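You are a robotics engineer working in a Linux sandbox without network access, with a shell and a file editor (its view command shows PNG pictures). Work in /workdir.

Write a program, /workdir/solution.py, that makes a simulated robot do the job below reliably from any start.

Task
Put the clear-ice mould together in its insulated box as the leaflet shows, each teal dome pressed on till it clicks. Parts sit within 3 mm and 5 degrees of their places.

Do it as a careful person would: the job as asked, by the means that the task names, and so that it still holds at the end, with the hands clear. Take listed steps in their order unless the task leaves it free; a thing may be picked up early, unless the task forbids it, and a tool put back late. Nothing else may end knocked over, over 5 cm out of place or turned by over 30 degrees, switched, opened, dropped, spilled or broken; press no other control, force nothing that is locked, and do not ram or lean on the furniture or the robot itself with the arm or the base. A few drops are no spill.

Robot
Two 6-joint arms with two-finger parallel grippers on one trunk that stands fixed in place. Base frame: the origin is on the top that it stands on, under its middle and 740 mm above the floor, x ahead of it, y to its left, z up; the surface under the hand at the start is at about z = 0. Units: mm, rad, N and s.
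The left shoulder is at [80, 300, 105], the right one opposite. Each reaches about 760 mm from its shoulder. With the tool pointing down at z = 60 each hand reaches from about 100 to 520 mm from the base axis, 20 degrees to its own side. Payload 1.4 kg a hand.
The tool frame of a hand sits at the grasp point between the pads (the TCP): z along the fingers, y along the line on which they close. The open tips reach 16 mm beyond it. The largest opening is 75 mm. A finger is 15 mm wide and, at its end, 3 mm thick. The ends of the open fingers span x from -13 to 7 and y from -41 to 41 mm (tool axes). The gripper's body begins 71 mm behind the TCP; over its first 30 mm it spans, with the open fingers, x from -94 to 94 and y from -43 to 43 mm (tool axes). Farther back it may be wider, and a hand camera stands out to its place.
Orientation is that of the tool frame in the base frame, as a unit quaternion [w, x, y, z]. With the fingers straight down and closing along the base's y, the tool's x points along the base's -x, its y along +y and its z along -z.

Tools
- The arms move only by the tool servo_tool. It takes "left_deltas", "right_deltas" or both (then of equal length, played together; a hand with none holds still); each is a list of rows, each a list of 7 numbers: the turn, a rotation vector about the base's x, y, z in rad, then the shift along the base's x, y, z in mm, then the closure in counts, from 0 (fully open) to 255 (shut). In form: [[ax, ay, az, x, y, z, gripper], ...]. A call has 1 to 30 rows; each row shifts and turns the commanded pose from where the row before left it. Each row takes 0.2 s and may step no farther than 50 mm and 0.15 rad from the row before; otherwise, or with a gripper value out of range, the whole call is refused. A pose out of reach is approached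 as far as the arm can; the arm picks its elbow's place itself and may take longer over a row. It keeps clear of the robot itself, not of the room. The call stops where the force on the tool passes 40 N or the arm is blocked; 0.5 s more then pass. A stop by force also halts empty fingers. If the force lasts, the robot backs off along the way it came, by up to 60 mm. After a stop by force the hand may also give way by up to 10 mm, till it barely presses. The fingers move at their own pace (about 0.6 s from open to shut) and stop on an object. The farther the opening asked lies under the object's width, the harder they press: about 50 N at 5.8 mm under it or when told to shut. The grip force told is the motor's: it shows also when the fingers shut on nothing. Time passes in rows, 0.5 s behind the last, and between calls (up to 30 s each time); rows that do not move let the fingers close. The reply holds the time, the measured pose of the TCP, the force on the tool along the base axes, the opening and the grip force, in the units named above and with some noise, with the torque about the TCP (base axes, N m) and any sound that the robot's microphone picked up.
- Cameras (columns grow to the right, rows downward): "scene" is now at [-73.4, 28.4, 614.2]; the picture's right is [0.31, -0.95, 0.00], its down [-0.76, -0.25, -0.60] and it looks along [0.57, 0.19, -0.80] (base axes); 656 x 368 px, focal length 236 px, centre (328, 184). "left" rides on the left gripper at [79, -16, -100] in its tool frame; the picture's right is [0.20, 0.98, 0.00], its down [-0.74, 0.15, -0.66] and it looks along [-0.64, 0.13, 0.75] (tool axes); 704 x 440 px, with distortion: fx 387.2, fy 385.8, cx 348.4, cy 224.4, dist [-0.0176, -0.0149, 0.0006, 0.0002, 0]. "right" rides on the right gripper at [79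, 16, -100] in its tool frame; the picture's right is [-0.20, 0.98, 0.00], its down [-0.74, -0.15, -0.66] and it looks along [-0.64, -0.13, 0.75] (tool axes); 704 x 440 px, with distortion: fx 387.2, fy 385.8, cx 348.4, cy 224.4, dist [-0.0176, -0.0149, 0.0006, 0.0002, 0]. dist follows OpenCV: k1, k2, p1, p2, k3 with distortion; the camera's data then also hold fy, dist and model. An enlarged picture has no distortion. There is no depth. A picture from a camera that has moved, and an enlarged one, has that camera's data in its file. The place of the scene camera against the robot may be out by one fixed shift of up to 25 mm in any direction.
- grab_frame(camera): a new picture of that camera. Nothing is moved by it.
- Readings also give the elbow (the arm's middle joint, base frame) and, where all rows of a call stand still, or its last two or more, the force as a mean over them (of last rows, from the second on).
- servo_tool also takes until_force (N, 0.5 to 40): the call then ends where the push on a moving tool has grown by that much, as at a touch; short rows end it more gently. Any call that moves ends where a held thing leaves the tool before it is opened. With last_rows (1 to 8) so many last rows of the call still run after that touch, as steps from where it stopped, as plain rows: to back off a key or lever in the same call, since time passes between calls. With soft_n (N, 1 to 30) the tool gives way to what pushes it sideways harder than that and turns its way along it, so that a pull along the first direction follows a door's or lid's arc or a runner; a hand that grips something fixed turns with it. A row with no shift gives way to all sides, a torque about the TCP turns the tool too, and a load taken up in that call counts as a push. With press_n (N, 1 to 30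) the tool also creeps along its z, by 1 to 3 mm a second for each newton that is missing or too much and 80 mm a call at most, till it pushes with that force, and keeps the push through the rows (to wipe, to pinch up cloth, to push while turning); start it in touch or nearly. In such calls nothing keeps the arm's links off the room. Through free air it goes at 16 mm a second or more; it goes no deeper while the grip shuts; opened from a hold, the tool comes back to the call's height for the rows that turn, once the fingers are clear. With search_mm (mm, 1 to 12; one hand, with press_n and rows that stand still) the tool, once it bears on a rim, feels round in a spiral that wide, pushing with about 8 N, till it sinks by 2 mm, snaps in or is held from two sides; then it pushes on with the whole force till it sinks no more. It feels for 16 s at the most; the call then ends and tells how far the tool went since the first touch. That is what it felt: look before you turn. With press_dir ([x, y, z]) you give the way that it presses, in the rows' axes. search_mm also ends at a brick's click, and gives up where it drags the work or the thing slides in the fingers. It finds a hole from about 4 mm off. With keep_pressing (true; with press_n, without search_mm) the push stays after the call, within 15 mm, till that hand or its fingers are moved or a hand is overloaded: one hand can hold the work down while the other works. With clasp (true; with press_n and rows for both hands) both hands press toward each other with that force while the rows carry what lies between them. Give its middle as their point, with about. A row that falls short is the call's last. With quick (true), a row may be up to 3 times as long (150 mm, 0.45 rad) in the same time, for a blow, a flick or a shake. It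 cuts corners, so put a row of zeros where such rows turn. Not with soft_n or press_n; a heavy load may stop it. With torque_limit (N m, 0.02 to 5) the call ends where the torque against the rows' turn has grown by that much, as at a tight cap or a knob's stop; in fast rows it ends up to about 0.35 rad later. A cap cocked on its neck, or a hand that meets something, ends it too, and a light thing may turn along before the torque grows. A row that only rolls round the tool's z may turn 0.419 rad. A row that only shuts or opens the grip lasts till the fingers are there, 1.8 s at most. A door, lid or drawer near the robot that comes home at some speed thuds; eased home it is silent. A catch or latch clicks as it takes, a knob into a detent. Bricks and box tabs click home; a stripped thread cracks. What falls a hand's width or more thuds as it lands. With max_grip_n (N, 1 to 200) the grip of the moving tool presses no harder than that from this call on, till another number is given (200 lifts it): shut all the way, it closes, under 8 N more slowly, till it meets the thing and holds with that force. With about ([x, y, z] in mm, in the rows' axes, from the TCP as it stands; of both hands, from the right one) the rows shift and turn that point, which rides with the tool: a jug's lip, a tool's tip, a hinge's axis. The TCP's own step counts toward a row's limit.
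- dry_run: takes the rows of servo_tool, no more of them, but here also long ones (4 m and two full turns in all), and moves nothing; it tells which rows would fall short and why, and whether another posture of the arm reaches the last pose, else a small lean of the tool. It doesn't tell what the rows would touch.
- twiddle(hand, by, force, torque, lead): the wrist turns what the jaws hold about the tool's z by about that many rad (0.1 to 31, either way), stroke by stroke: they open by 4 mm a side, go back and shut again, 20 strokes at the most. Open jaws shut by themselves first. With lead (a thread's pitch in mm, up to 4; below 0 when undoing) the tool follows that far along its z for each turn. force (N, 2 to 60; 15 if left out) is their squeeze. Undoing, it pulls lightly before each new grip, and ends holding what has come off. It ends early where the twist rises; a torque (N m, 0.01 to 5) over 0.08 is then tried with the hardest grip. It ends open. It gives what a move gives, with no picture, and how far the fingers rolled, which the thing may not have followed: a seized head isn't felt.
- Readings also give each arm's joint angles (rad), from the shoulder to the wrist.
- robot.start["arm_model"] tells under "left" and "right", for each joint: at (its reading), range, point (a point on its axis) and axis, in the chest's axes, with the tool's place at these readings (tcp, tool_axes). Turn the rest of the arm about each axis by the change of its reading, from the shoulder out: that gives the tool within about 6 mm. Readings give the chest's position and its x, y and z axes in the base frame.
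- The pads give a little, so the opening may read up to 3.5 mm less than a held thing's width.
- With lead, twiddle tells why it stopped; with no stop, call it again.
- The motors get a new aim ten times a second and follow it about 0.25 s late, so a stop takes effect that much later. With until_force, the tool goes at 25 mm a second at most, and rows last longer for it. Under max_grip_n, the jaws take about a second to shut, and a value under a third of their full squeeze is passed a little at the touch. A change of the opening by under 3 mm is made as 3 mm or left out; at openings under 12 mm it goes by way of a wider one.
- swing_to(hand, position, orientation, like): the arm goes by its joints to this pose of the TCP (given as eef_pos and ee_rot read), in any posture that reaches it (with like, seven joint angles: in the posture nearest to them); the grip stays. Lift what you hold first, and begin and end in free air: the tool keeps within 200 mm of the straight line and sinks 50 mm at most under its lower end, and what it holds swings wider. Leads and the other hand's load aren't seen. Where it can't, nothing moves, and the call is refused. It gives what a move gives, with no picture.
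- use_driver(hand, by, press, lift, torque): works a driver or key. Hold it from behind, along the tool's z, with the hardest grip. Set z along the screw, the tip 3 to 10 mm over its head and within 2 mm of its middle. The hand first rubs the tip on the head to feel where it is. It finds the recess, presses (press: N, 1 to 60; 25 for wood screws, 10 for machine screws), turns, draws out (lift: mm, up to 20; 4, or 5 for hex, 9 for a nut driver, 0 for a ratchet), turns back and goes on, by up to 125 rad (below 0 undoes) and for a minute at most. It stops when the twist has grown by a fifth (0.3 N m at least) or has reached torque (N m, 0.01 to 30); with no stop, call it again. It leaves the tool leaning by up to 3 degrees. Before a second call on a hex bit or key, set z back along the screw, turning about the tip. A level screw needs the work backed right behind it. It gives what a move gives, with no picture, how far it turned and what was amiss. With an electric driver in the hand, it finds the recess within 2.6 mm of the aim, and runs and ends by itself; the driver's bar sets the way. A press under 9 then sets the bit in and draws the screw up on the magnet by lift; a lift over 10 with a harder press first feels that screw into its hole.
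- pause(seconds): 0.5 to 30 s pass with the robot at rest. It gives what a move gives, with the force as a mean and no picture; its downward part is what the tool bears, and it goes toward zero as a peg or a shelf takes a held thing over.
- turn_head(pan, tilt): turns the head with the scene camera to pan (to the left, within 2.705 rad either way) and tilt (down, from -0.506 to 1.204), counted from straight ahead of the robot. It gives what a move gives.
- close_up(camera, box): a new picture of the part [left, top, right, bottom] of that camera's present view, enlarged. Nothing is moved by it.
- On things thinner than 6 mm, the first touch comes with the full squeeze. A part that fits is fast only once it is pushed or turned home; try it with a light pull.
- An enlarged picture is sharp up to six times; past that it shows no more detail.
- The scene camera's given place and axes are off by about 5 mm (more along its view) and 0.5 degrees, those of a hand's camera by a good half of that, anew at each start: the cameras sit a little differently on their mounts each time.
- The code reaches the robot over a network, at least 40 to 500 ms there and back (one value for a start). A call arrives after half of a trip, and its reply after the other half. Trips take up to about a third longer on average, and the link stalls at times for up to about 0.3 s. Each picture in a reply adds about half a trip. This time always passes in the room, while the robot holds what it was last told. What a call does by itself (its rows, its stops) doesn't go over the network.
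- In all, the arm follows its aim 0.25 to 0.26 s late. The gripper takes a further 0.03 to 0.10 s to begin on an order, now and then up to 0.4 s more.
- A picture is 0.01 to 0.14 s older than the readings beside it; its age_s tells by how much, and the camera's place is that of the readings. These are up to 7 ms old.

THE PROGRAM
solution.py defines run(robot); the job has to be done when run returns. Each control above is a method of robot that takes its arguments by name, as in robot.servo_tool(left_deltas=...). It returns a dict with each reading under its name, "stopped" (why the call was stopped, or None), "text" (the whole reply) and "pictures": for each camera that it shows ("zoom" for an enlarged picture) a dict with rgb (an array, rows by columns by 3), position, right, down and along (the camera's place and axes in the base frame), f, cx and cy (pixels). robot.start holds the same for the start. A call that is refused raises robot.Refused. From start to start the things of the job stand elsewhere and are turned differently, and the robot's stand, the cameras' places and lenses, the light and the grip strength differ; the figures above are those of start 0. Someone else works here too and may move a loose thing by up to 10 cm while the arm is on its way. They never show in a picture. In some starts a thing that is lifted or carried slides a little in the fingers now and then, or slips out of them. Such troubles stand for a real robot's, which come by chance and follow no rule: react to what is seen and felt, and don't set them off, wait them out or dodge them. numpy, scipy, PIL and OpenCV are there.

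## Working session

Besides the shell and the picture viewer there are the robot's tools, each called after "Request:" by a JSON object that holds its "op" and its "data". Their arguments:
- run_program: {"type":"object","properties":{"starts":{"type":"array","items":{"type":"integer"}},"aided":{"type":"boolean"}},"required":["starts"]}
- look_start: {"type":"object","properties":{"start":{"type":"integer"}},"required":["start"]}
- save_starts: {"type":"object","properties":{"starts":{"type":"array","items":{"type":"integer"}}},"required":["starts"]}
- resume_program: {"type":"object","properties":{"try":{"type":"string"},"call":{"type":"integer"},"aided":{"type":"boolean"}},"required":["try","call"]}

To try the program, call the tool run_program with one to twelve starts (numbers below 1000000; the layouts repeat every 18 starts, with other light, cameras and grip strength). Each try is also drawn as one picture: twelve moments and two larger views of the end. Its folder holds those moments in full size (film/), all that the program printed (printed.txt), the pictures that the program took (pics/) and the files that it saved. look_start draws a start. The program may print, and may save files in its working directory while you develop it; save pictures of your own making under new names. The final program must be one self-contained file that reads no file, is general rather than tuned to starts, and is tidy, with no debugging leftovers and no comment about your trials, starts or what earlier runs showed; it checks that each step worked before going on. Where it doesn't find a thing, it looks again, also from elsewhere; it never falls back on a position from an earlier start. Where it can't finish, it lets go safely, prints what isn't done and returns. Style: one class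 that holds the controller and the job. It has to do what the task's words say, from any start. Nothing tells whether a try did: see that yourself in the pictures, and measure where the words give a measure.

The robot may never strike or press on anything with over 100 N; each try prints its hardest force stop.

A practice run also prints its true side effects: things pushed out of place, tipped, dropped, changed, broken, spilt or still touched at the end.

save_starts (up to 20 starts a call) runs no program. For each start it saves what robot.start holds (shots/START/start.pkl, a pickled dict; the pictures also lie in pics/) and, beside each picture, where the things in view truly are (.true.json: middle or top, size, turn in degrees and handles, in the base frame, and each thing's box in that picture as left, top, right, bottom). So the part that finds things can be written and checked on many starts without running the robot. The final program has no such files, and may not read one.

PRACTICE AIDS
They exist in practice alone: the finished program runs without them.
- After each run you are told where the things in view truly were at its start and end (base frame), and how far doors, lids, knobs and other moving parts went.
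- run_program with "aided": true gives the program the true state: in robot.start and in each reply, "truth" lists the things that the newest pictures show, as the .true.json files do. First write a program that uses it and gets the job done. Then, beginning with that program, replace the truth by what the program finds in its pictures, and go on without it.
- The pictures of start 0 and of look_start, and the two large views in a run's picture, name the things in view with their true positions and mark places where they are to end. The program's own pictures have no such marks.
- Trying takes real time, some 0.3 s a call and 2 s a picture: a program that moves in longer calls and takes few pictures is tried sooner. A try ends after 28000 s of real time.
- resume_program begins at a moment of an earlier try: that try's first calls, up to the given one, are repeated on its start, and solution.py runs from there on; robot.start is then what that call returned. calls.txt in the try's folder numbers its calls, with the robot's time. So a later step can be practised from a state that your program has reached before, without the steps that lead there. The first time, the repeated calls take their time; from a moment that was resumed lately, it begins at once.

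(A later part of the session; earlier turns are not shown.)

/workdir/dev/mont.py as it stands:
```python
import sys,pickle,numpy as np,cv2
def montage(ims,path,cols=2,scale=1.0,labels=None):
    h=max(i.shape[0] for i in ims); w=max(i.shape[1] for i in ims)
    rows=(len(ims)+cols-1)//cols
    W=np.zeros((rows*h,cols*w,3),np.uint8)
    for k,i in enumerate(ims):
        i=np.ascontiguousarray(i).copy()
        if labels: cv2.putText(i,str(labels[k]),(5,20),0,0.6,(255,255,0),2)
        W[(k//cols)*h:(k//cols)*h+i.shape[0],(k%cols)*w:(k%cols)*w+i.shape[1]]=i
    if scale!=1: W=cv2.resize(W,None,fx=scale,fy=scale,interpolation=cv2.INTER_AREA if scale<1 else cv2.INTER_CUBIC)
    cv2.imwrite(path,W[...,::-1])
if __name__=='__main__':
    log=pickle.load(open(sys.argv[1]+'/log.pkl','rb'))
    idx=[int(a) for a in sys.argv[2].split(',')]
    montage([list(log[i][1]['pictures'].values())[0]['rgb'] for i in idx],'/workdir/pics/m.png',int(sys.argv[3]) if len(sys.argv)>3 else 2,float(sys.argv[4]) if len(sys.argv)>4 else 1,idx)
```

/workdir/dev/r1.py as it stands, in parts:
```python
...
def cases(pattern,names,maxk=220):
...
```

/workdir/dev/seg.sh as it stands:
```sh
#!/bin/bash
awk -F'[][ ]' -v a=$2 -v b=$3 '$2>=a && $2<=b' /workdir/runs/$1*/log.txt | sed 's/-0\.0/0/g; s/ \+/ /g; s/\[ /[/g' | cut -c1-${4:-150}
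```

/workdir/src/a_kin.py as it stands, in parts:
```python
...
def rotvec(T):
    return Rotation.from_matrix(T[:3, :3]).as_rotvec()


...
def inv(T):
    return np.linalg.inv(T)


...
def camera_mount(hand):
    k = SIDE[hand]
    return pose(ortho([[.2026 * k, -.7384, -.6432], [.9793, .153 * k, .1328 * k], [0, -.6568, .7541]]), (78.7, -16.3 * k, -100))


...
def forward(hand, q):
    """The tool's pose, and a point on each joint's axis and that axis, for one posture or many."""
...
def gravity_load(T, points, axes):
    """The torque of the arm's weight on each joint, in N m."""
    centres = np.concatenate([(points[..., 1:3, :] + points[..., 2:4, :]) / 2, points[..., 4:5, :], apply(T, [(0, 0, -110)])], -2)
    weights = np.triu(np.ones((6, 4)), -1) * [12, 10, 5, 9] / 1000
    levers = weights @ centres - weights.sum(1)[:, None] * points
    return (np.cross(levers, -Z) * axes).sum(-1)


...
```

```bash
cd /workdir; cp -r src src_v3; dev/sum.sh 013_start 2>/dev/null | cut -c1-110 | awk '/^==/{printf "\n%s\n",$0; next}{printf "%s ; ", $0}' | cut -c1-1500
```

```text
== 013_start0
31 long l30: (-0.9 -0.3 0.7|0.4) ; 70 long l18: (-1.2 -0.1 0.3|0.2) ; 98 short l33: (-1.3 0.8 -0.5|0.3) ; 137 short l30: (-1.0 1.3 -0.5|0.4) ; 170 deck l18: (1.0 0.4 -0.2|0.2) ; 201 cup r48: (-1.8 -0.1 0.2|0) ; 222 cup r30: nopick ; 228 cup l30: (-0.9 -0.3 -0.7|0.3) ; 253 cup l12: False (0 2.5 -4.0|0.4) end@275 412s ; 
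== 013_start1
31 long l39: (-0.2 -0.1 0.4|0.4) ; 65 long l27: (-0.2 -0.2 0.2|0.2) ; 97 short l39: LOWER-F@137 (-0.1 -0.8 0.7|0.6) ; 153 short l30: (-0.9 0.9 -0.2|0.4) ; 183 deck l27: (1.0 0.6 0.1|0.1) ; 210 cup r36: (-0.2 -1.4 0.1|0.3) ; 239 cup r24: (-0.7 0.1 -0.3|0.3) ; 262 cup r30: (-0.1 -0.1 -0.4|0.5) ; 283 dome r33: !snap@20 (1.4 -1.0 0.6|0.2) ; 316 dome r24: !snap@16 (0.2 -0.8 0.3|0.6) ; 363 dome r18: !snap@17 (-0.6 1.2 0.6|0.1) ; 390 vent l30: (0.5 0.8 -0.7|0.4) ; 427 vent l33: (-2.0 0.5 -0.2|0.6) ; 456 vent r45: (-2.2 -0.1 0.5|1.6) end@509 922s ; 
== 013_start11
31 long l30: (-0.9 0 0.7|0.3) ; 56 long l18: (-1.2 -0.3 0.4|0.3) ; 112 short l30: (-0.1 0.4 0.3|0.6) ; 147 short l27: (0.2 -0.4 0.8|0.2) ; 181 deck l18: (0.9 0.6 0.1|0.2) ; 213 cup r39: nopick ; 222 cup r21: (0.9 0.1 -0.6|0.4) ; 248 cup r30: (0 0.4 -0.4|0.2) ; 269 cup l39: (0.1 -0.7 0|0.2) ; 294 dome r24: !snap@17 (-0.3 -0.3 1.3|0.1) ; 322 dome r30: !snap@12 (0.7 -0.7 0.4|0.2) ; 350 dome r39: nopick !stopped in row 25 (right hand): the arm was blocked; the comm ; 357 dome r39: !stopped in row 2 (right hand): the arm was blocked; the comma PRESS-F@395 ; 398 dome r42: !stopped in row 2 (right hand): the arm was blocked; the comma PRESS-F@421 ; 424 dome r45: !stopped in row 2 (right hand): the arm was blocked; the comma PRESS-F@455 ; 458 dome r42: !stopped in row 2 (right hand): the arm was blocked (hand on s PRESS-F@491 ; 494 dome r42: !stopped in row 2 (right hand): the arm was blocked; the comma PRESS-F@522 ; 525 dome r45: !stopped in row 2 (right hand): the arm was blocked; the comma PRESS-F@558 ; 561 dome r42: !stopped in row 2 (right hand): the arm was blocked; the comma PRESS-F@594 ; 597 dome r42: !snapstopped in row 2 (right hand): the arm was blocked; the comma (0.3 -1.9 0.4|0.1) ; 631 vent r45: (0.4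 -0.1 -0.1|0.7) ; 657 vent r36: (-1.2 1.2 1.1|0.5) ; 699 vent r30: (-0.6 1.2 0.6|0.8) end@731 1011s ; 
== 013_start12
38 long l27: (-0.3 -0.1 0.9|0.1) ; 71 long l24: (0.3 -0.7 0.4|0.3) ; 111 short l27: (-0.2 -0.2 0.6|0.1) ; 154 short l30: (0.3 0.4 0.8|0.3) ; 190 deck l6: (0.9 1.0 0.4|0.4) ; 220 cup l12: (0.4 0.1 -1.2|1.1) ; 246 cup l15: (0.2 0.4 -0.6|0.4) ; 265 cup l3: (-0.2 -0.4 -2.0|0.3) ; 285 dome l15: !snap@17 (0.4 0.5 0.9|0.4) ; 321 dome l12: !snap@13 (0.8 -0.4 0.7|0.1) ; 349 dome l18: !snap@17 (-0.1 -0.7 -0.9|0.2) ; 374 vent l24: nopick ; 380 vent l24: (0.8 0.6 -2.6|0.6) ; 405 vent l21: ; 431 vent l24: (-1.5 0.4 -0.3|0.6) ; 453 vent l3: detour fallen ; 479 vent l33: fallen False (1.2 -3.8 1.8|0.8) ; 516 vent l28: (0.8 -2.7 1.6|1.5) end@557 803s ; 
== 013_start13
31 long l36: (-0.9 -0.4 0.5|0.6) ; 78 long l24: (0 -0.4 0.3|0.2) ; 112 short l30: (-0.7 1.8 0.2|0.8) ; 145 short l30: (-0.6 -1.9 0.3|0.6) ; 186 deck l21: (1.1 0.7 0.2|0.1) ; 215 cup r36: (-0.6 -0.3 -0.9|0.3) ; 237 cup r33: (1.0 -0.3 -0.7|0.3) ; 269 cup l39: (-0.4 -1.0 0.1|0.3) ; 293 dome r27: !stopped in row 2 (right hand): the arm was blocked; the comma PRESS-F@329 ; 332 dome r31: !snap@12 (-0.6 -2.0 1.0|0.6) ; 365 dome r36: PRESS-F@393 ; 396 dome r40: PRESS-F@446 ; 449 dome r40: nopick ; 515 dome r21: detour ; 604 dome l21: LOWER-F@659 LOWER-F@700 LOWER-F@741 ; 817 dome l21: LOWER-F@874 LOWER-F@915 LOWER-F@956 ; 1057 dome l23: ; 1175 dome l26: LOWER-F@1230 LOWER-F@1271 LOWER-F@1312 ; 1389 dome l29: ; 1489 dome l24: LOWER-F@1557 ; 1664 dome r37: ; 1774 dome l35: LOWER-F@1829 LOWER-F@1870 LOWER-F@1911 ; 2012 dome r36: LOWER-F@2059 LOWER-F@2100 LOWER-F@2123 ; 2193 dome l31: nopick ; 2258 dome l33: LOWER-F@2313 LOWER-F@2354 LOWER-F@2395 ; 2504 dome r35: LOWER-F@2540 ; 2631 dome r40: nopick ; 2696 dome l21: LOWER-F@2756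 LOWER-F@2797 LOWER-F@2838 ; 2945 dome l35: LOWER-F@3005 LOWER-F@3046 LOWER-F@3087 ; 3188 dome r40: LOWER-F@3239 LOWER-F@3280 LOWER-F@3321 ; 3397 dome l20: LOWER-F@3452 LOWER-F@3493 LOWER-F@3534 ; 3615 dome r43: ; 3716 dome l34: nopick ; 3785 dome l21: LOWER-F@3839 LOWER-F@3880 LOWER-F@3921 ; 4016 dome r35: LOWER-F@4071 LOWER-F@4112 LOWER-F@4153 ; 4224 dome r36: nopick end@4228 5128s ; 
== 013_start15
31 long l30: (-0.2 -0.2 0.8|0.3) ; 63 long l15: (-0.2 -0.4 0.3|0.2) ; 92 short l27: (0.2 0.5 0.6|0.5) ; 125 short l24: (0.4 0.6 0.7|0.2) ; 156 deck l12: (0.9 0.5 0.1|0.2) ; 191 cup l27: (0.2 -0.1 -0.3|0.3) ; 214 cup l39: (0.1 -0.2 -0.2|0.3) ; 237 cup r45: (-0.4 0.5 -0.2|0.3) ; 265 dome r36: !snapstopped in row 2 (right hand): the arm was blocked; the comma (0 -0.7 0.1|0) ; 302 dome r27: !snap@16 (-0.3 0.3 0.8|0.2) ; 335 dome r39: detour ; 363 dome r48: !stopped in row 2 (right hand): the arm was blocked; the comma PRESS-F@400 ; 403 dome r49: !snap@7 (0 -0.6 0.3|0.5) ; 435 vent r51: (-0.3 0.1 -0.7|0.4) ; 465 vent r42: (-0.2 0.1 0.1|0.5) ; 489 vent r33: nopick ; 503 vent l30: (0.5 0.7 -0.3|1.1) end@536 856s ; 
== 013_start17
26 long l24: (0.6 0.1 0.6|0.2) ; 74 long l12: (0.8 -0.4 0.2|0.2) ; 101 short l24: (0.1 -0.3 0.9|0.4) ; 128 short l24: (1.2 -0.8 1.8|0.2) ; 165 deck l6: (1.2 0.7 0.2|0.2) ; 202 cup l15: (0.1 0.4 -0.4|0.8) ; 229 cup l21: (-0.2 0.5 -0.4|0.4) ; 251 cup r33: detour ; 278 cup r30: detour end@309 433s ; 
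== 013_start2
31 long l30: (0 0.3 1.0|0.4) ; 65 long l12: (-0.4 -0.1 0.4|0.3) ; 104 short l27: (0.6 1.2 0.8|0.4) ; 144 short l24: (0.8 1.7 1.1|0.8) ; 184 deck l12: (0.9 0.8 0.3|0.3) ; 209 cup r48: (0.3 0.3 -0.1|0.2) ; 230 cup r33: (1.0 -0.1 -0.6|0.3) ; 255 cup l48: !None left hand out of reach, approached as far as the arm can !None left hand out of reach, appr ; 273 cup l30: (0.4 -1.9 -1.8|1.0) ; 295 dome r33: !snap@15 (1.4 -0.7 -0.4|0.5) ; 324 dome r36: !snap@19 (-0.5 0.1 0.3|0.3) ; 354 dome r45: !stopped in row 7 (right hand): the held thing left the tool;  SLIP 367 (369.5 -4.5 188.4|5.9 -7 ; 372 dome l12: !snap@21 (0.3 -0.1 1.2|0.3) ; 402 vent r33: (-0.2 0.2 -0.3|0.3) ; 431 vent r42: (-0.3 0.6 0.1|0.4) ; 461 vent r45: detour nopick ; 479 vent l45: LOWER-F@512 LOWER-F@532 LOWER-F@548 LOWER-F@590 LOWER-F@631 LOWER-F@672 ; 676 vent l49: False (-1.0 -2.8 -1.7|0.5) ; 708 vent l24: LOWER-F@756 LOWER-F@792 False (-0.6 -2.4 -2.6|0.7) ; 818 vent l24: ; 852 vent l29: nopick end@932 1346s ; 
== 013_start4
26 long l30: (-0.8 0 1.0|0.4) ; 54 long l18: (-0.5 -0.1 0.5|0.3) ; 81 short l27: (0.7 1.0 1.4|0.5) ; 108 short l33: (1.3 0.6 1.4|0.9) ; 137 deck l9: (1.3 0.5 0.1|0.4) ; 162 cup l30: (-1.9 -0.1 -0.1|0.2) ; 188 cup l39: (1.1 -2.1 -1.0|0.4) ; 212 cup l36: ; 255 cup l37: False (-1.5 -3.0 -0.3|0.6) ; 284 cup l8: (0.4 -1.1 -0.9|1.9) ; 318 dome r42: detour nopick ; 325 dome l12: !snap@13 (-1.8 -0.2 0.4|0.4) ; 368 dome l24: !snap@17 (0.9 -0.8 -0.9|0.6) end@405 586s ; 
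== 013_start6
31 long l33: False (2.4 -4.7 3.8|2.3) end@64 105s ; 
== 013_start7
91 long l21: (-0.2 -0.3 0.5|0.3) ; 124 long l12: (-1.1 -0.1 0.2|0.2) ; 152 short l24: (0 1.4 0.4|0.3) ; 183 short l6: detour ; 193 short l21: (0.6 0.1 0.5|0.2) ; 233 deck l0: (1.0 0.6 -0.2|0.3) ; 262 cup l15: (-1.4 -1.2 -1.7|0.2) ; 283 cup l15: (0 0.2 -0.7|0.4) ; 305 cup l36: LOWER-F@326 LOWER-F@335 LOWER-F@344 ; 364 cup l34: (0.4 0 -0.2|0.2) ; 384 dome l18: ; 414 dome l18: !snap@13 (-0.2 -1.9 0.6|0.2) ; 446 dome l27: !snap@13 (-0.6 -2.2 0.4|0.3) ; 470 dome r42: PRESS-F@519 ; 522 dome r32: !snap@15 False (4.3 -2.3 5.9|0.7) ; 562 dome r31: !stopped in row 2 (right hand): the force on the tool passed i PRESS-F@612 !stopped in row 2 (ri ; 615 dome r34: PRESS-F@667 ; 670 dome r29: PRESS-F@722 ; 725 dome r30: ; 753 dome r48: nopick end@822 1264s ; 
== 013_start9
91 long l15: (-0.9 0 0.6|0.3) ; 122 long l12: (-0.7 -0.5 0.2|0.1) ; 160 short l21: (-0.4 1.8 0.1|0.6) ; 184 short l21: (0 1.6 0.2|0.5) ; 210 deck l0: (0.8 0.4 0|0.2) ; 265 cup l12: (-0.1 -0.2 -0.3|0.6) ; 287 cup l27: (0.1 0 -0.2|0.3) ; 307 cup l15: (-0.1 0.9 -0.2|0.5) ; 329 dome r24: !snap@15 (-0.2 0.2 0.6|0.1) ; 358 dome r36: !snap@18 (-0.2 -0.6 0.5|0.2) ; 391 dome l30: !snap@17 (-0.5 0.2 -1.2|0.1) ; 506 vent r33: (0.5 -0.2 0.3|0.9) ; 608 vent r42: (0.1 0.8 0.2|0.3) end@718 1108s ; 
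```

View /workdir/start0/pics/000_scene.png

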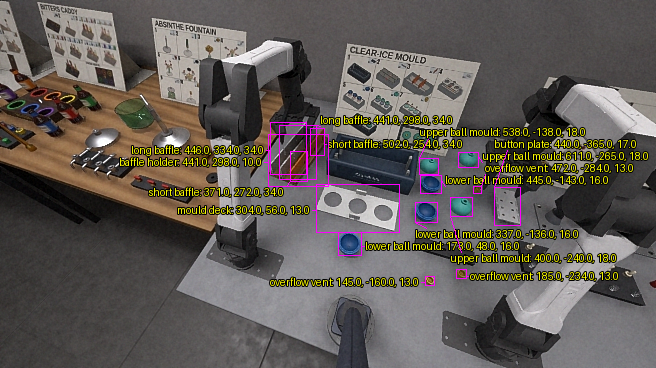

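```bash
cd /workdir; for s in 0 6 17 4 9; do echo "== $s"; cat runs/013_start$s/printed.txt | head -3; done; dev/seg.sh 013_start0 262 275 140 | tail -22; dev/seg.sh 013_start17 296 309 140 | tail -16;  dev/seg.sh 013_start6 50 64 140 | tail -22
```

```text
== 0
Stopped: no hand can bring a cup to its place.
Not in place: 1 x cup
Not in place: 3 x dome
== 6
solution.py:890: UserWarning: Gimbal lock detected. Setting third angle to zero since it is not possible to uniquely determine all angles.
  fits += filter(None, [self.track(near, body, .45, trial=True)])
Stopped: no hand can bring a long baffle to its place.
== 17
Stopped: no hand can bring a cup to its place.
Not in place: 1 x cup
Not in place: 3 x dome
== 4
solution.py:890: UserWarning: Gimbal lock detected. Setting third angle to zero since it is not possible to uniquely determine all angles.
  fits += filter(None, [self.track(near, body, .45, trial=True)])
Stopped: no hand can bring a dome to its place.
== 9
solution.py:890: UserWarning: Gimbal lock detected. Setting third angle to zero since it is not possible to uniquely determine all angles.
  fits += filter(None, [self.track(near, body, .45, trial=True)])
Stopped: a vent was not found.
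[265 394] o086 left deck OK share 0.60 hits 120 u2 2.8 d [0.1 -0.1 0. ] [-0.3 0.1 0.3] (461.8 51.9 73.1|-0.1 0.2 89.8)
[265 394] o086 left cup held OK share 0.82 hits 160 u2 1.2 d [0.6 -0.3 -0.1] [-0.3 0.3 0.6] (458.9 127.4 96.3|1.8 1.4 -162.5)
[266 396] move l 6 (461.0 128.8 74.2|1.2 0.9 -162.3) e [-1.2 -0.5 -1.9] eq [-2 2 4 1 -1 -1] F [-1 -1 1] gap 58.5 
[267 397] move l 1 (463.4 129.6 75.0|1.1 1.5 -162.1) e [-0.1 -1.2 0.8] eq [-4 -1 -1 -1 5 3] F [-1 1 0] gap 58.5 
[268 397] o087 left box OK share 0.75 hits 47 u2 0.6 d [0. -0. 0.1] [0.5 -0.1 -0.1] (462.6 51.1 0.9|0.1 0.1 89.9)
[268 397] o087 left deck OK share 0.65 hits 129 u2 1.1 d [0. -0. -0.] [-0.2 0.2 0.1] (461.8 51.9 73.1|-0.1 0.2 89.8)
[268 397] o087 left cup held OK share 0.78 hits 153 u2 0.0 d [0. -0. -0.] [-0. 0. -0.] (463.6 129.2 74.9|1.2 1.5 -162.1)
[269 399] move l 5 (462.6 129.0 63.2|0.2 0.4 -162.2) e [-0.4 -1.1 1.6] eq [-2 -5 1 -2 -1 0] F [-1 0 0] gap 58.5 
[269 399] LOWER True
[269 399] PUT True
[270 401] move l 3 z 98.4 e [-0.2 -0. 0.4] eq [-1 0 -1 1 1 0] F [1 0 0] gap 67.3 
[271 402] move l 3 z 122.4 e [0.8 0.1 -0.3] eq [1 -2 5 -7 -1 -1] F [-2 2 -2] gap 67.3 
[272 404] move l 4 z 170.0 e [0.4 -2. 2. ] eq [-4 -1 -7 -1 -1 -4] F [-3 1 -2] gap 67.3 
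[272 404] LET_GO None
[273 404] o088 left box OK share 0.86 hits 83 u2 13.9 d [-0.5 0.1 -0. ] [-0.8 -3. 2.6] (462.6 51.1 0.9|0.1 0.1 89.9)
[273 404] o088 left deck FAIL share 0.08 hits 16 u2 0.2 d [0. -0. 0.] [-0.1 -0. 0. ] 
[273 404] o088 left cup OK share 0.88 hits 163 u2 11.0 d [-0.2 -0.8 0. ] [2.6 -1.7 -7.4] (459.9 129.7 55.9|-0.1 -0.4 -162.2)
[274 404] o089 scene box OK share 0.87 hits 125 u2 0.5 d [0. -0. -0.] [-0.1 0.1 0.1] (462.9 51.0 0.9|0.1 0.1 89.9)
[274 404] o089 scene deck OK share 0.74 hits 213 u2 0.7 d [-0. 0. 0.] [-0.1 0. -0. ] (462.1 51.7 73.2|-0.1 0.2 89.8)
[274 404] o089 scene cup FAIL share 0.26 hits 45 u2 1.1 d [0.1 0.3 0. ] [-0.2 0.1 -0.4] 
[274 404] SEATED False (0 2.5 -4.0|0.4)
[275 412] move l 20 z 195.2 e [-1.6 -1.6 -0.1] eq [-1 -8 5 2 4 -2] F [0 0 1] gap 67.3 
[296 409] move r 4 (182.8 211.8 4.6|0.1 -0.6 72.2) e [0.1 1.3 5.6] eq [0 -9 -3 0 0 0] F [0 -4 2] gap 58.5 
[297 410] move r 2 (183.2 212.0 4.4|0.1 -0.6 72.2) e [0.6 0.9 5.4] eq [0 -9 -2 0 0 0] F [-1 -4 4] gap 58.5 
[298 411] move r 2 (182.7 212.2 4.3|0.1 -0.6 72.2) e [-0.3 0.8 5.2] eq [1 -10 0 0 0 0] F [-1 -3 4] gap 58.5 
[299 412] move r 2 (182.5 211.8 3.2|0.1 -0.4 72.2) e [-0. 0.3 4.2] eq [0 -7 -3 4 0 0] F [0 -2 8] gap 58.5 push 4
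[300 413] move r 2 (183.1 212.4 5.2|0.1 -0.6 72.0) e [0.8 2. 5.3] eq [-1 -4 -11 4 2 0] F [0 1 2] gap 58.5 
[301 415] move r 2 (183.3 212.3 4.7|0.1 -0.6 72.0) e [0.4 0.7 5.6] eq [-1 -11 0 0 1 0] F [-2 -4 1] gap 58.5 
[302 416] move r 2 (183.2 213.8 4.3|0.1 -0.6 72.1) e [0.2 2.1 5.3] eq [1 -4 -11 4 0 0] F [-2 -4 2] gap 58.5 
[303 417] move r 2 (183.4 214.4 4.5|0.1 -0.6 72.1) e [0.3 1.2 5.5] eq [0 -8 -4 2 0 0] F [0 -1 4] gap 58.5 
[304 418] move r 2 (182.6 213.8 3.4|0.1 -0.3 72.1) e [-0.7 0.2 4.3] eq [1 -7 -4 6 0 0] F [-1 -2 8] gap 58.5 push 4
[304 418] LOWER True
[304 418] PUT True
[305 420] move r 3 z 25.9 e [0.8 -3. -14.4] eq [-2 28 -2 5 -5 0] F [0 1 -1] gap 66.6 
[306 421] move r 3 z 50.3 e [-1.1 1.6 1.2] eq [3 4 -11 4 -1 -2] F [0 1 -1] gap 66.6 
[307 423] move r 4 z 96.1 e [-0.1 1.4 2.4] eq [1 4 -15 6 -1 -2] F [0 0 -1] gap 66.6 
[307 423] LET_GO None
[309 433] move r 31 z 196.9 e [-0.2 0.2 0.8] eq [3 -3 -1 0 -5 -2] F [1 0 1] gap 66.6 
[50 81] o027 left box OK share 0.96 hits 229 u2 3.3 d [-0.1 0.1 -0.2] [0.1 -0.3 -0.2] (461.0 2.8 0.6|0.0 0.2 90.0)
[50 81] o027 left long baffle held OK share 0.75 hits 104 u2 0.5 d [-0.1 0. 0. ] [-0. -0.1 0. ] (494.2 2.5 82.0|5.9 -1.0 -89.9)
[51 83] move l 1 (491.8 3.9 80.6|5.3 -0.7 -89.8) e [-0.9 1.1 -1.2] eq [0 0 2 4 3 3] F [0 1 -2] gap 3.1 
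[52 84] move l 1 (492.6 3.1 81.0|5.5 -0.8 -90.0) e [0. 0.2 -0.2] eq [-1 1 -2 2 3 -1] F [1 -1 0] gap 3.1 
[53 84] o028 left box OK share 0.91 hits 230 u2 3.8 d [-0. -0. -0.1] [0.1 -0. -0.7] (461.0 2.8 0.6|0.0 0.2 90.0)
[53 84] o028 left long baffle held OK share 0.81 hits 111 u2 0.3 d [-0. 0. 0.] [-0. -0. 0.] (492.7 3.0 81.6|5.5 -0.8 -89.9)
[54 86] move l 5 (491.6 3.3 70.3|4.4 -0.2 -89.8) e [-0.4 0. 2.3] eq [0 -7 4 -2 0 2] F [-1 0 0] gap 3.1 
[55 87] move l 1 (491.1 3.7 64.5|3.7 0.1 -89.8) e [0. 0.1 -3. ] eq [0 6 0 0 -1 0] F [-2 2 -1] gap 3.1 
[56 89] move l 8 (491.8 3.8 42.0|1.9 0.5 -90.0) e [0.3 1.4 -0.1] eq [-2 -4 4 -1 13 -1] F [0 1 0] gap 3.1 
[57 92] move l 9 (490.7 4.3 16.5|-0.2 0.2 -89.9) e [-1.1 1.2 0. ] eq [0 -2 2 5 5 2] F [-1 1 0] gap 3.1 
[57 92] LOWER True
[57 92] PUT True
[58 93] move l 3 z 69.7 e [-0.6 -1.1 1.3] eq [-2 -2 -2 2 0 0] F [2 -1 0] gap 14.2 
[59 95] move l 4 z 96.4 e [-0.1 -0.2 2.3] eq [0 -8 6 -5 0 0] F [-4 2 -2] gap 14.2 
[60 96] move l 3 z 137.1 e [1.6 -0.7 -2.7] eq [0 17 -20 7 0 -1] F [-3 2 -2] gap 14.2 
[60 96] LET_GO None
[61 96] o029 left box FAIL share 0.39 hits 88 u2 2.2 d [-0.2 0.2 -0.1] [-0.7 -1.3 0.3] 
[61 96] o029 left long baffle OK share 0.61 hits 111 u2 13.5 d [-1.9 -0.6 0.1] [-1. 8.1 5.4] (495.0 4.7 20.3|-2.3 -0.3 -90.0)
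[62 96] o030 scene box OK share 0.86 hits 324 u2 0.4 d [0. 0. -0.] [-0. 0.1 0.1] (459.2 2.4 0.6|0.0 0.2 89.8)
[62 96] o030 scene long baffle FAIL share 0.42 hits 139 u2 14.8 d [-0.6 0. -0.2] [1.8 -3.1 -4.6] 
[62 96] SEATED False (2.4 -4.7 3.8|2.3)
[64 105] move l 30 z 192.5 e [-0.4 0.2 0.6] eq [-2 4 -6 5 5 0] F [0 -1 0] gap 14.2 
```

```bash
cd /workdir/dev; cat > t1.py <<'E'
from r1 import *
import collections
out=[]
for run,k,j,pic,b in cases('013_start[06]',('box','long baffle','cup')):
    if pic.camera=='scene': continue
    T=forward(pic.camera,j.arms[pic.camera].q)[0]@camera_mount(pic.camera)
    D=inv(T)@pic.told
    out.append((run,k,pic.camera,*np.round(D[:3,3],1),*np.round(np.degrees(rotvec(D)),2)))
for o in dict.fromkeys(out): 
    if o[1] in (20,21,27,28,29,85,86,87,88): print(*o)
E
python3 t1.py; ls ../runs/013_start6 | head -80 | tr '\n' ' '; sed -n 58,63p ../runs/013_start6/calls.txt | cut -c1-300; ls ../runs/013_start6/pics | tail -8; cat ../runs/013_start6/pics/$(ls ../runs/013_start6/pics | grep left.json | tail -1)
```

```text
013_start0 27 left -0.0 -0.9 -0.6 -0.01 0.07 0.01
013_start0 28 left -0.2 -0.8 -0.8 -0.11 0.1 -0.02
013_start0 29 left -0.1 -1.0 -0.9 -0.08 0.1 -0.05
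013_start0 85 left 0.3 -0.8 0.1 -0.11 0.03 -0.07
013_start0 86 left 0.7 -0.7 -0.1 0.01 0.01 -0.04
013_start0 87 left 0.9 -0.5 -0.0 -0.02 -0.0 -0.02
013_start0 88 left 0.8 -0.5 -0.2 0.01 0.03 -0.12
013_start6 27 left -0.6 -0.8 -0.4 0.03 0.07 -0.12
013_start6 28 left -0.3 -0.6 -1.0 -0.07 0.06 -0.08
013_start6 29 left -0.7 -1.5 -0.9 0.12 -0.07 -0.29
calls.txt film film.png log.txt moves.pkl o001.jpg o002.jpg o003.jpg o004.jpg o005.jpg o006.jpg o007.jpg o008.jpg o009.jpg o010.jpg o011.jpg o012.jpg o013.jpg o014.jpg o015.jpg o016.jpg o017.jpg o018.jpg o019.jpg o020.jpg o021.jpg o022.jpg o023.jpg o024.jpg o025.jpg o026.jpg o027.jpg o028.jpg o029.jpg o030.jpg p001.png p002.png p003.png p004.png p005.png p006.png p007.png p008.png p009.png p010.png p011.png p012.png p013.png p014.png p015.png p016.png p017.png p018.png p019.png p020.png p021.png p022.png p023.png p024.png p025.png p026.png p027.png p028.png p029.png p030.png pics printed.txt s003_102.pkl s004_102.pkl s005_102.pkl s006_102.pkl s007_102.pkl s008_108.pkl s009_114.pkl s010_120.pkl s011_126.pkl s012_132.pkl s013_138.pkl s014_144.pkl s015_150.pkl 58 93.3 s servo_tool
59 95.0 s servo_tool
60 96.4 s servo_tool
61 96.5 s grab_frame
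62 97.0 s close_up
63 104.2 s servo_tool
061_left.json
061_left.png
065_left.json
065_left.png
075_left.json
075_left.png
076_zoom.json
076_zoom.png
{"position": [472.9, 139.3, 176.8], "right": [0.9852, 0.153, -0.0782], "down": [0.1143, -0.2435, 0.9631], "along": [0.1282, -0.9577, -0.2574], "f": 387.2, "cx": 348.4, "cy": 224.4, "fy": 385.8, "dist": [-0.0176, -0.0149, 0.0006, 0.0002, 0], "model": "radial", "age_s": 0.127}
```

```bash
cd /workdir/dev; cat > t2.py <<'E'
from lib import *
rows=[]
for d in sorted(glob.glob('/workdir/runs/013_*')):
    M=pickle.load(open(d+'/moves.pkl','rb'))
    prev={}
    for m in M:
        h=m['hand']; p=m['path']
        if len(p) in (3,6) and np.ptp(p,axis=0).max()==0 and h in prev and m['n']<700:
            pm=prev[h]; g=gravity_load(*forward(h,m['q0']))
            dz=forward(h,m['q'])[0][2,3]-forward(h,m['q0'])[0][2,3]
            rows.append((len(p),g[1],(pm['cmd']-m['q0'])[1]*1e3,(m['q']-m['q0'])[1]*1e3,(pm['cmd']-m['q0'])[2]*1e3,(m['q']-m['q0'])[2]*1e3,dz,m['q0'][2],(m['cmd']-m['q0'])[1]*1e3,(m['cmd']-m['q0'])[2]*1e3,int(d.split('start')[1]),m['n']))
        prev[h]=m
R=np.array(rows); np.set_printoptions(precision=1,suppress=True,linewidth=200)
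for n in (6,3):
    r=R[R[:,0]==n]; print(n,len(r),'dz pct',np.percentile(r[:,6],[1,5,25,50,75,95,99]))
    print(r[np.argsort(r[:,6])[:14],1:])
E
python3 t2.py
```

```text
6 159 dz pct [-3.2 -0.4 -0.   0.1  0.5  0.9  1.6]
[[ 12.2  -9.3   0.7 -32.6  36.8 -12.1  -0.7  -3.   -3.    2.  493. ]
 [ 11.1   0.5   0.2 -19.1  13.8  -3.9  -0.5  -3.   -3.    7.  314. ]
 [ 11.9 -33.1  -2.3  -4.7  14.3  -2.6  -0.7  -3.   -3.    4.  266. ]
 [ 11.9 -33.8   1.5  -3.8   0.2  -0.9  -0.7  -3.   -3.    4.  199. ]
 [ 10.3 -20.1   1.4  -6.8   0.7  -0.8  -0.6  -3.   -3.    7.  677. ]
 [ 11.1 -30.    1.7  -4.9  -1.6  -0.6  -0.6  -3.   -3.   11.  469. ]
 [  4.   12.9   1.3  10.1   0.8  -0.6   0.7  -3.   -3.   13.   38. ]
 [ 11.9  -4.3  -1.   -4.4   3.9  -0.4  -0.7  -3.   -3.    4.  223. ]
 [  2.8   6.4   0.3  15.    2.4  -0.4   0.8  -3.   -3.   15.   37. ]
 [  2.    4.7   0.3   7.2   1.   -0.3   0.8  -3.   -3.    7.  189. ]
 [ 11.   -0.8   0.3 -16.3   0.7  -0.3  -0.4  -3.   -3.    2.  303. ]
 [ 12.1  -2.8  -0.1  -3.    1.8  -0.2  -0.6  -3.   -3.    2.  688. ]
 [ 11.2  -2.   -0.8  -3.    2.2  -0.2  -0.7  -3.   -3.   11.  534. ]
 [  4.6  12.4  -0.3  13.9   2.   -0.1   0.7  -3.   -3.   13.  277. ]]
3 157 dz pct [-9.8 -5.9 -0.8  0.3  0.7  1.4  3.6]
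[[ 10.9  63.7  28.5  16.8  -1.6 -14.4  -0.5  -3.   -3.   17.  305. ]
 [  6.4  49.1  24.1  18.   -1.6 -10.1   0.5  -3.   -3.   17.  276. ]
 [ 10.4  20.8  17.   13.5   1.3  -9.6  -0.7  -3.   -3.   13.  330. ]
 [ 11.3 161.9  32.7 -68.3 -37.6  -7.6  -1.1  32.7 -37.6   7.  613. ]
 [ 11.1  24.3  -1.5  14.3  21.4  -7.4  -0.8  -3.   -3.   15.  298. ]
 [ 11.1  66.3  15.1  14.4  -1.9  -7.1  -0.5  -3.   -3.    7.  362. ]
 [ 11.3  26.6  -0.2  12.3  14.2  -6.7  -0.7  -3.   -3.   11.  492. ]
 [ 11.5  26.9   1.3  17.    2.4  -6.2  -0.7  -3.   -3.   15.  401. ]
 [  4.3  46.4  16.4  21.4  -2.9  -5.9   0.6  -3.   -3.   12.  512. ]
 [ 11.1  25.1   1.4  16.3   4.6  -5.5  -0.6  -3.   -3.   11.  627. ]
 [  9.3  30.3   6.9  22.9  -0.3  -5.5  -0.2  -3.   -3.    7.  668. ]
 [ 11.5  33.3   0.3  -0.3   7.6  -5.4  -0.9  -3.   -3.   11.  396. ]
 [ 11.2  25.3   3.5  15.2  -1.8  -4.8  -0.7  -3.   -3.   11.  595. ]
 [  9.1  26.7   4.3  14.9   9.2  -4.3  -0.4  -3.   -3.    4.  400. ]]
```

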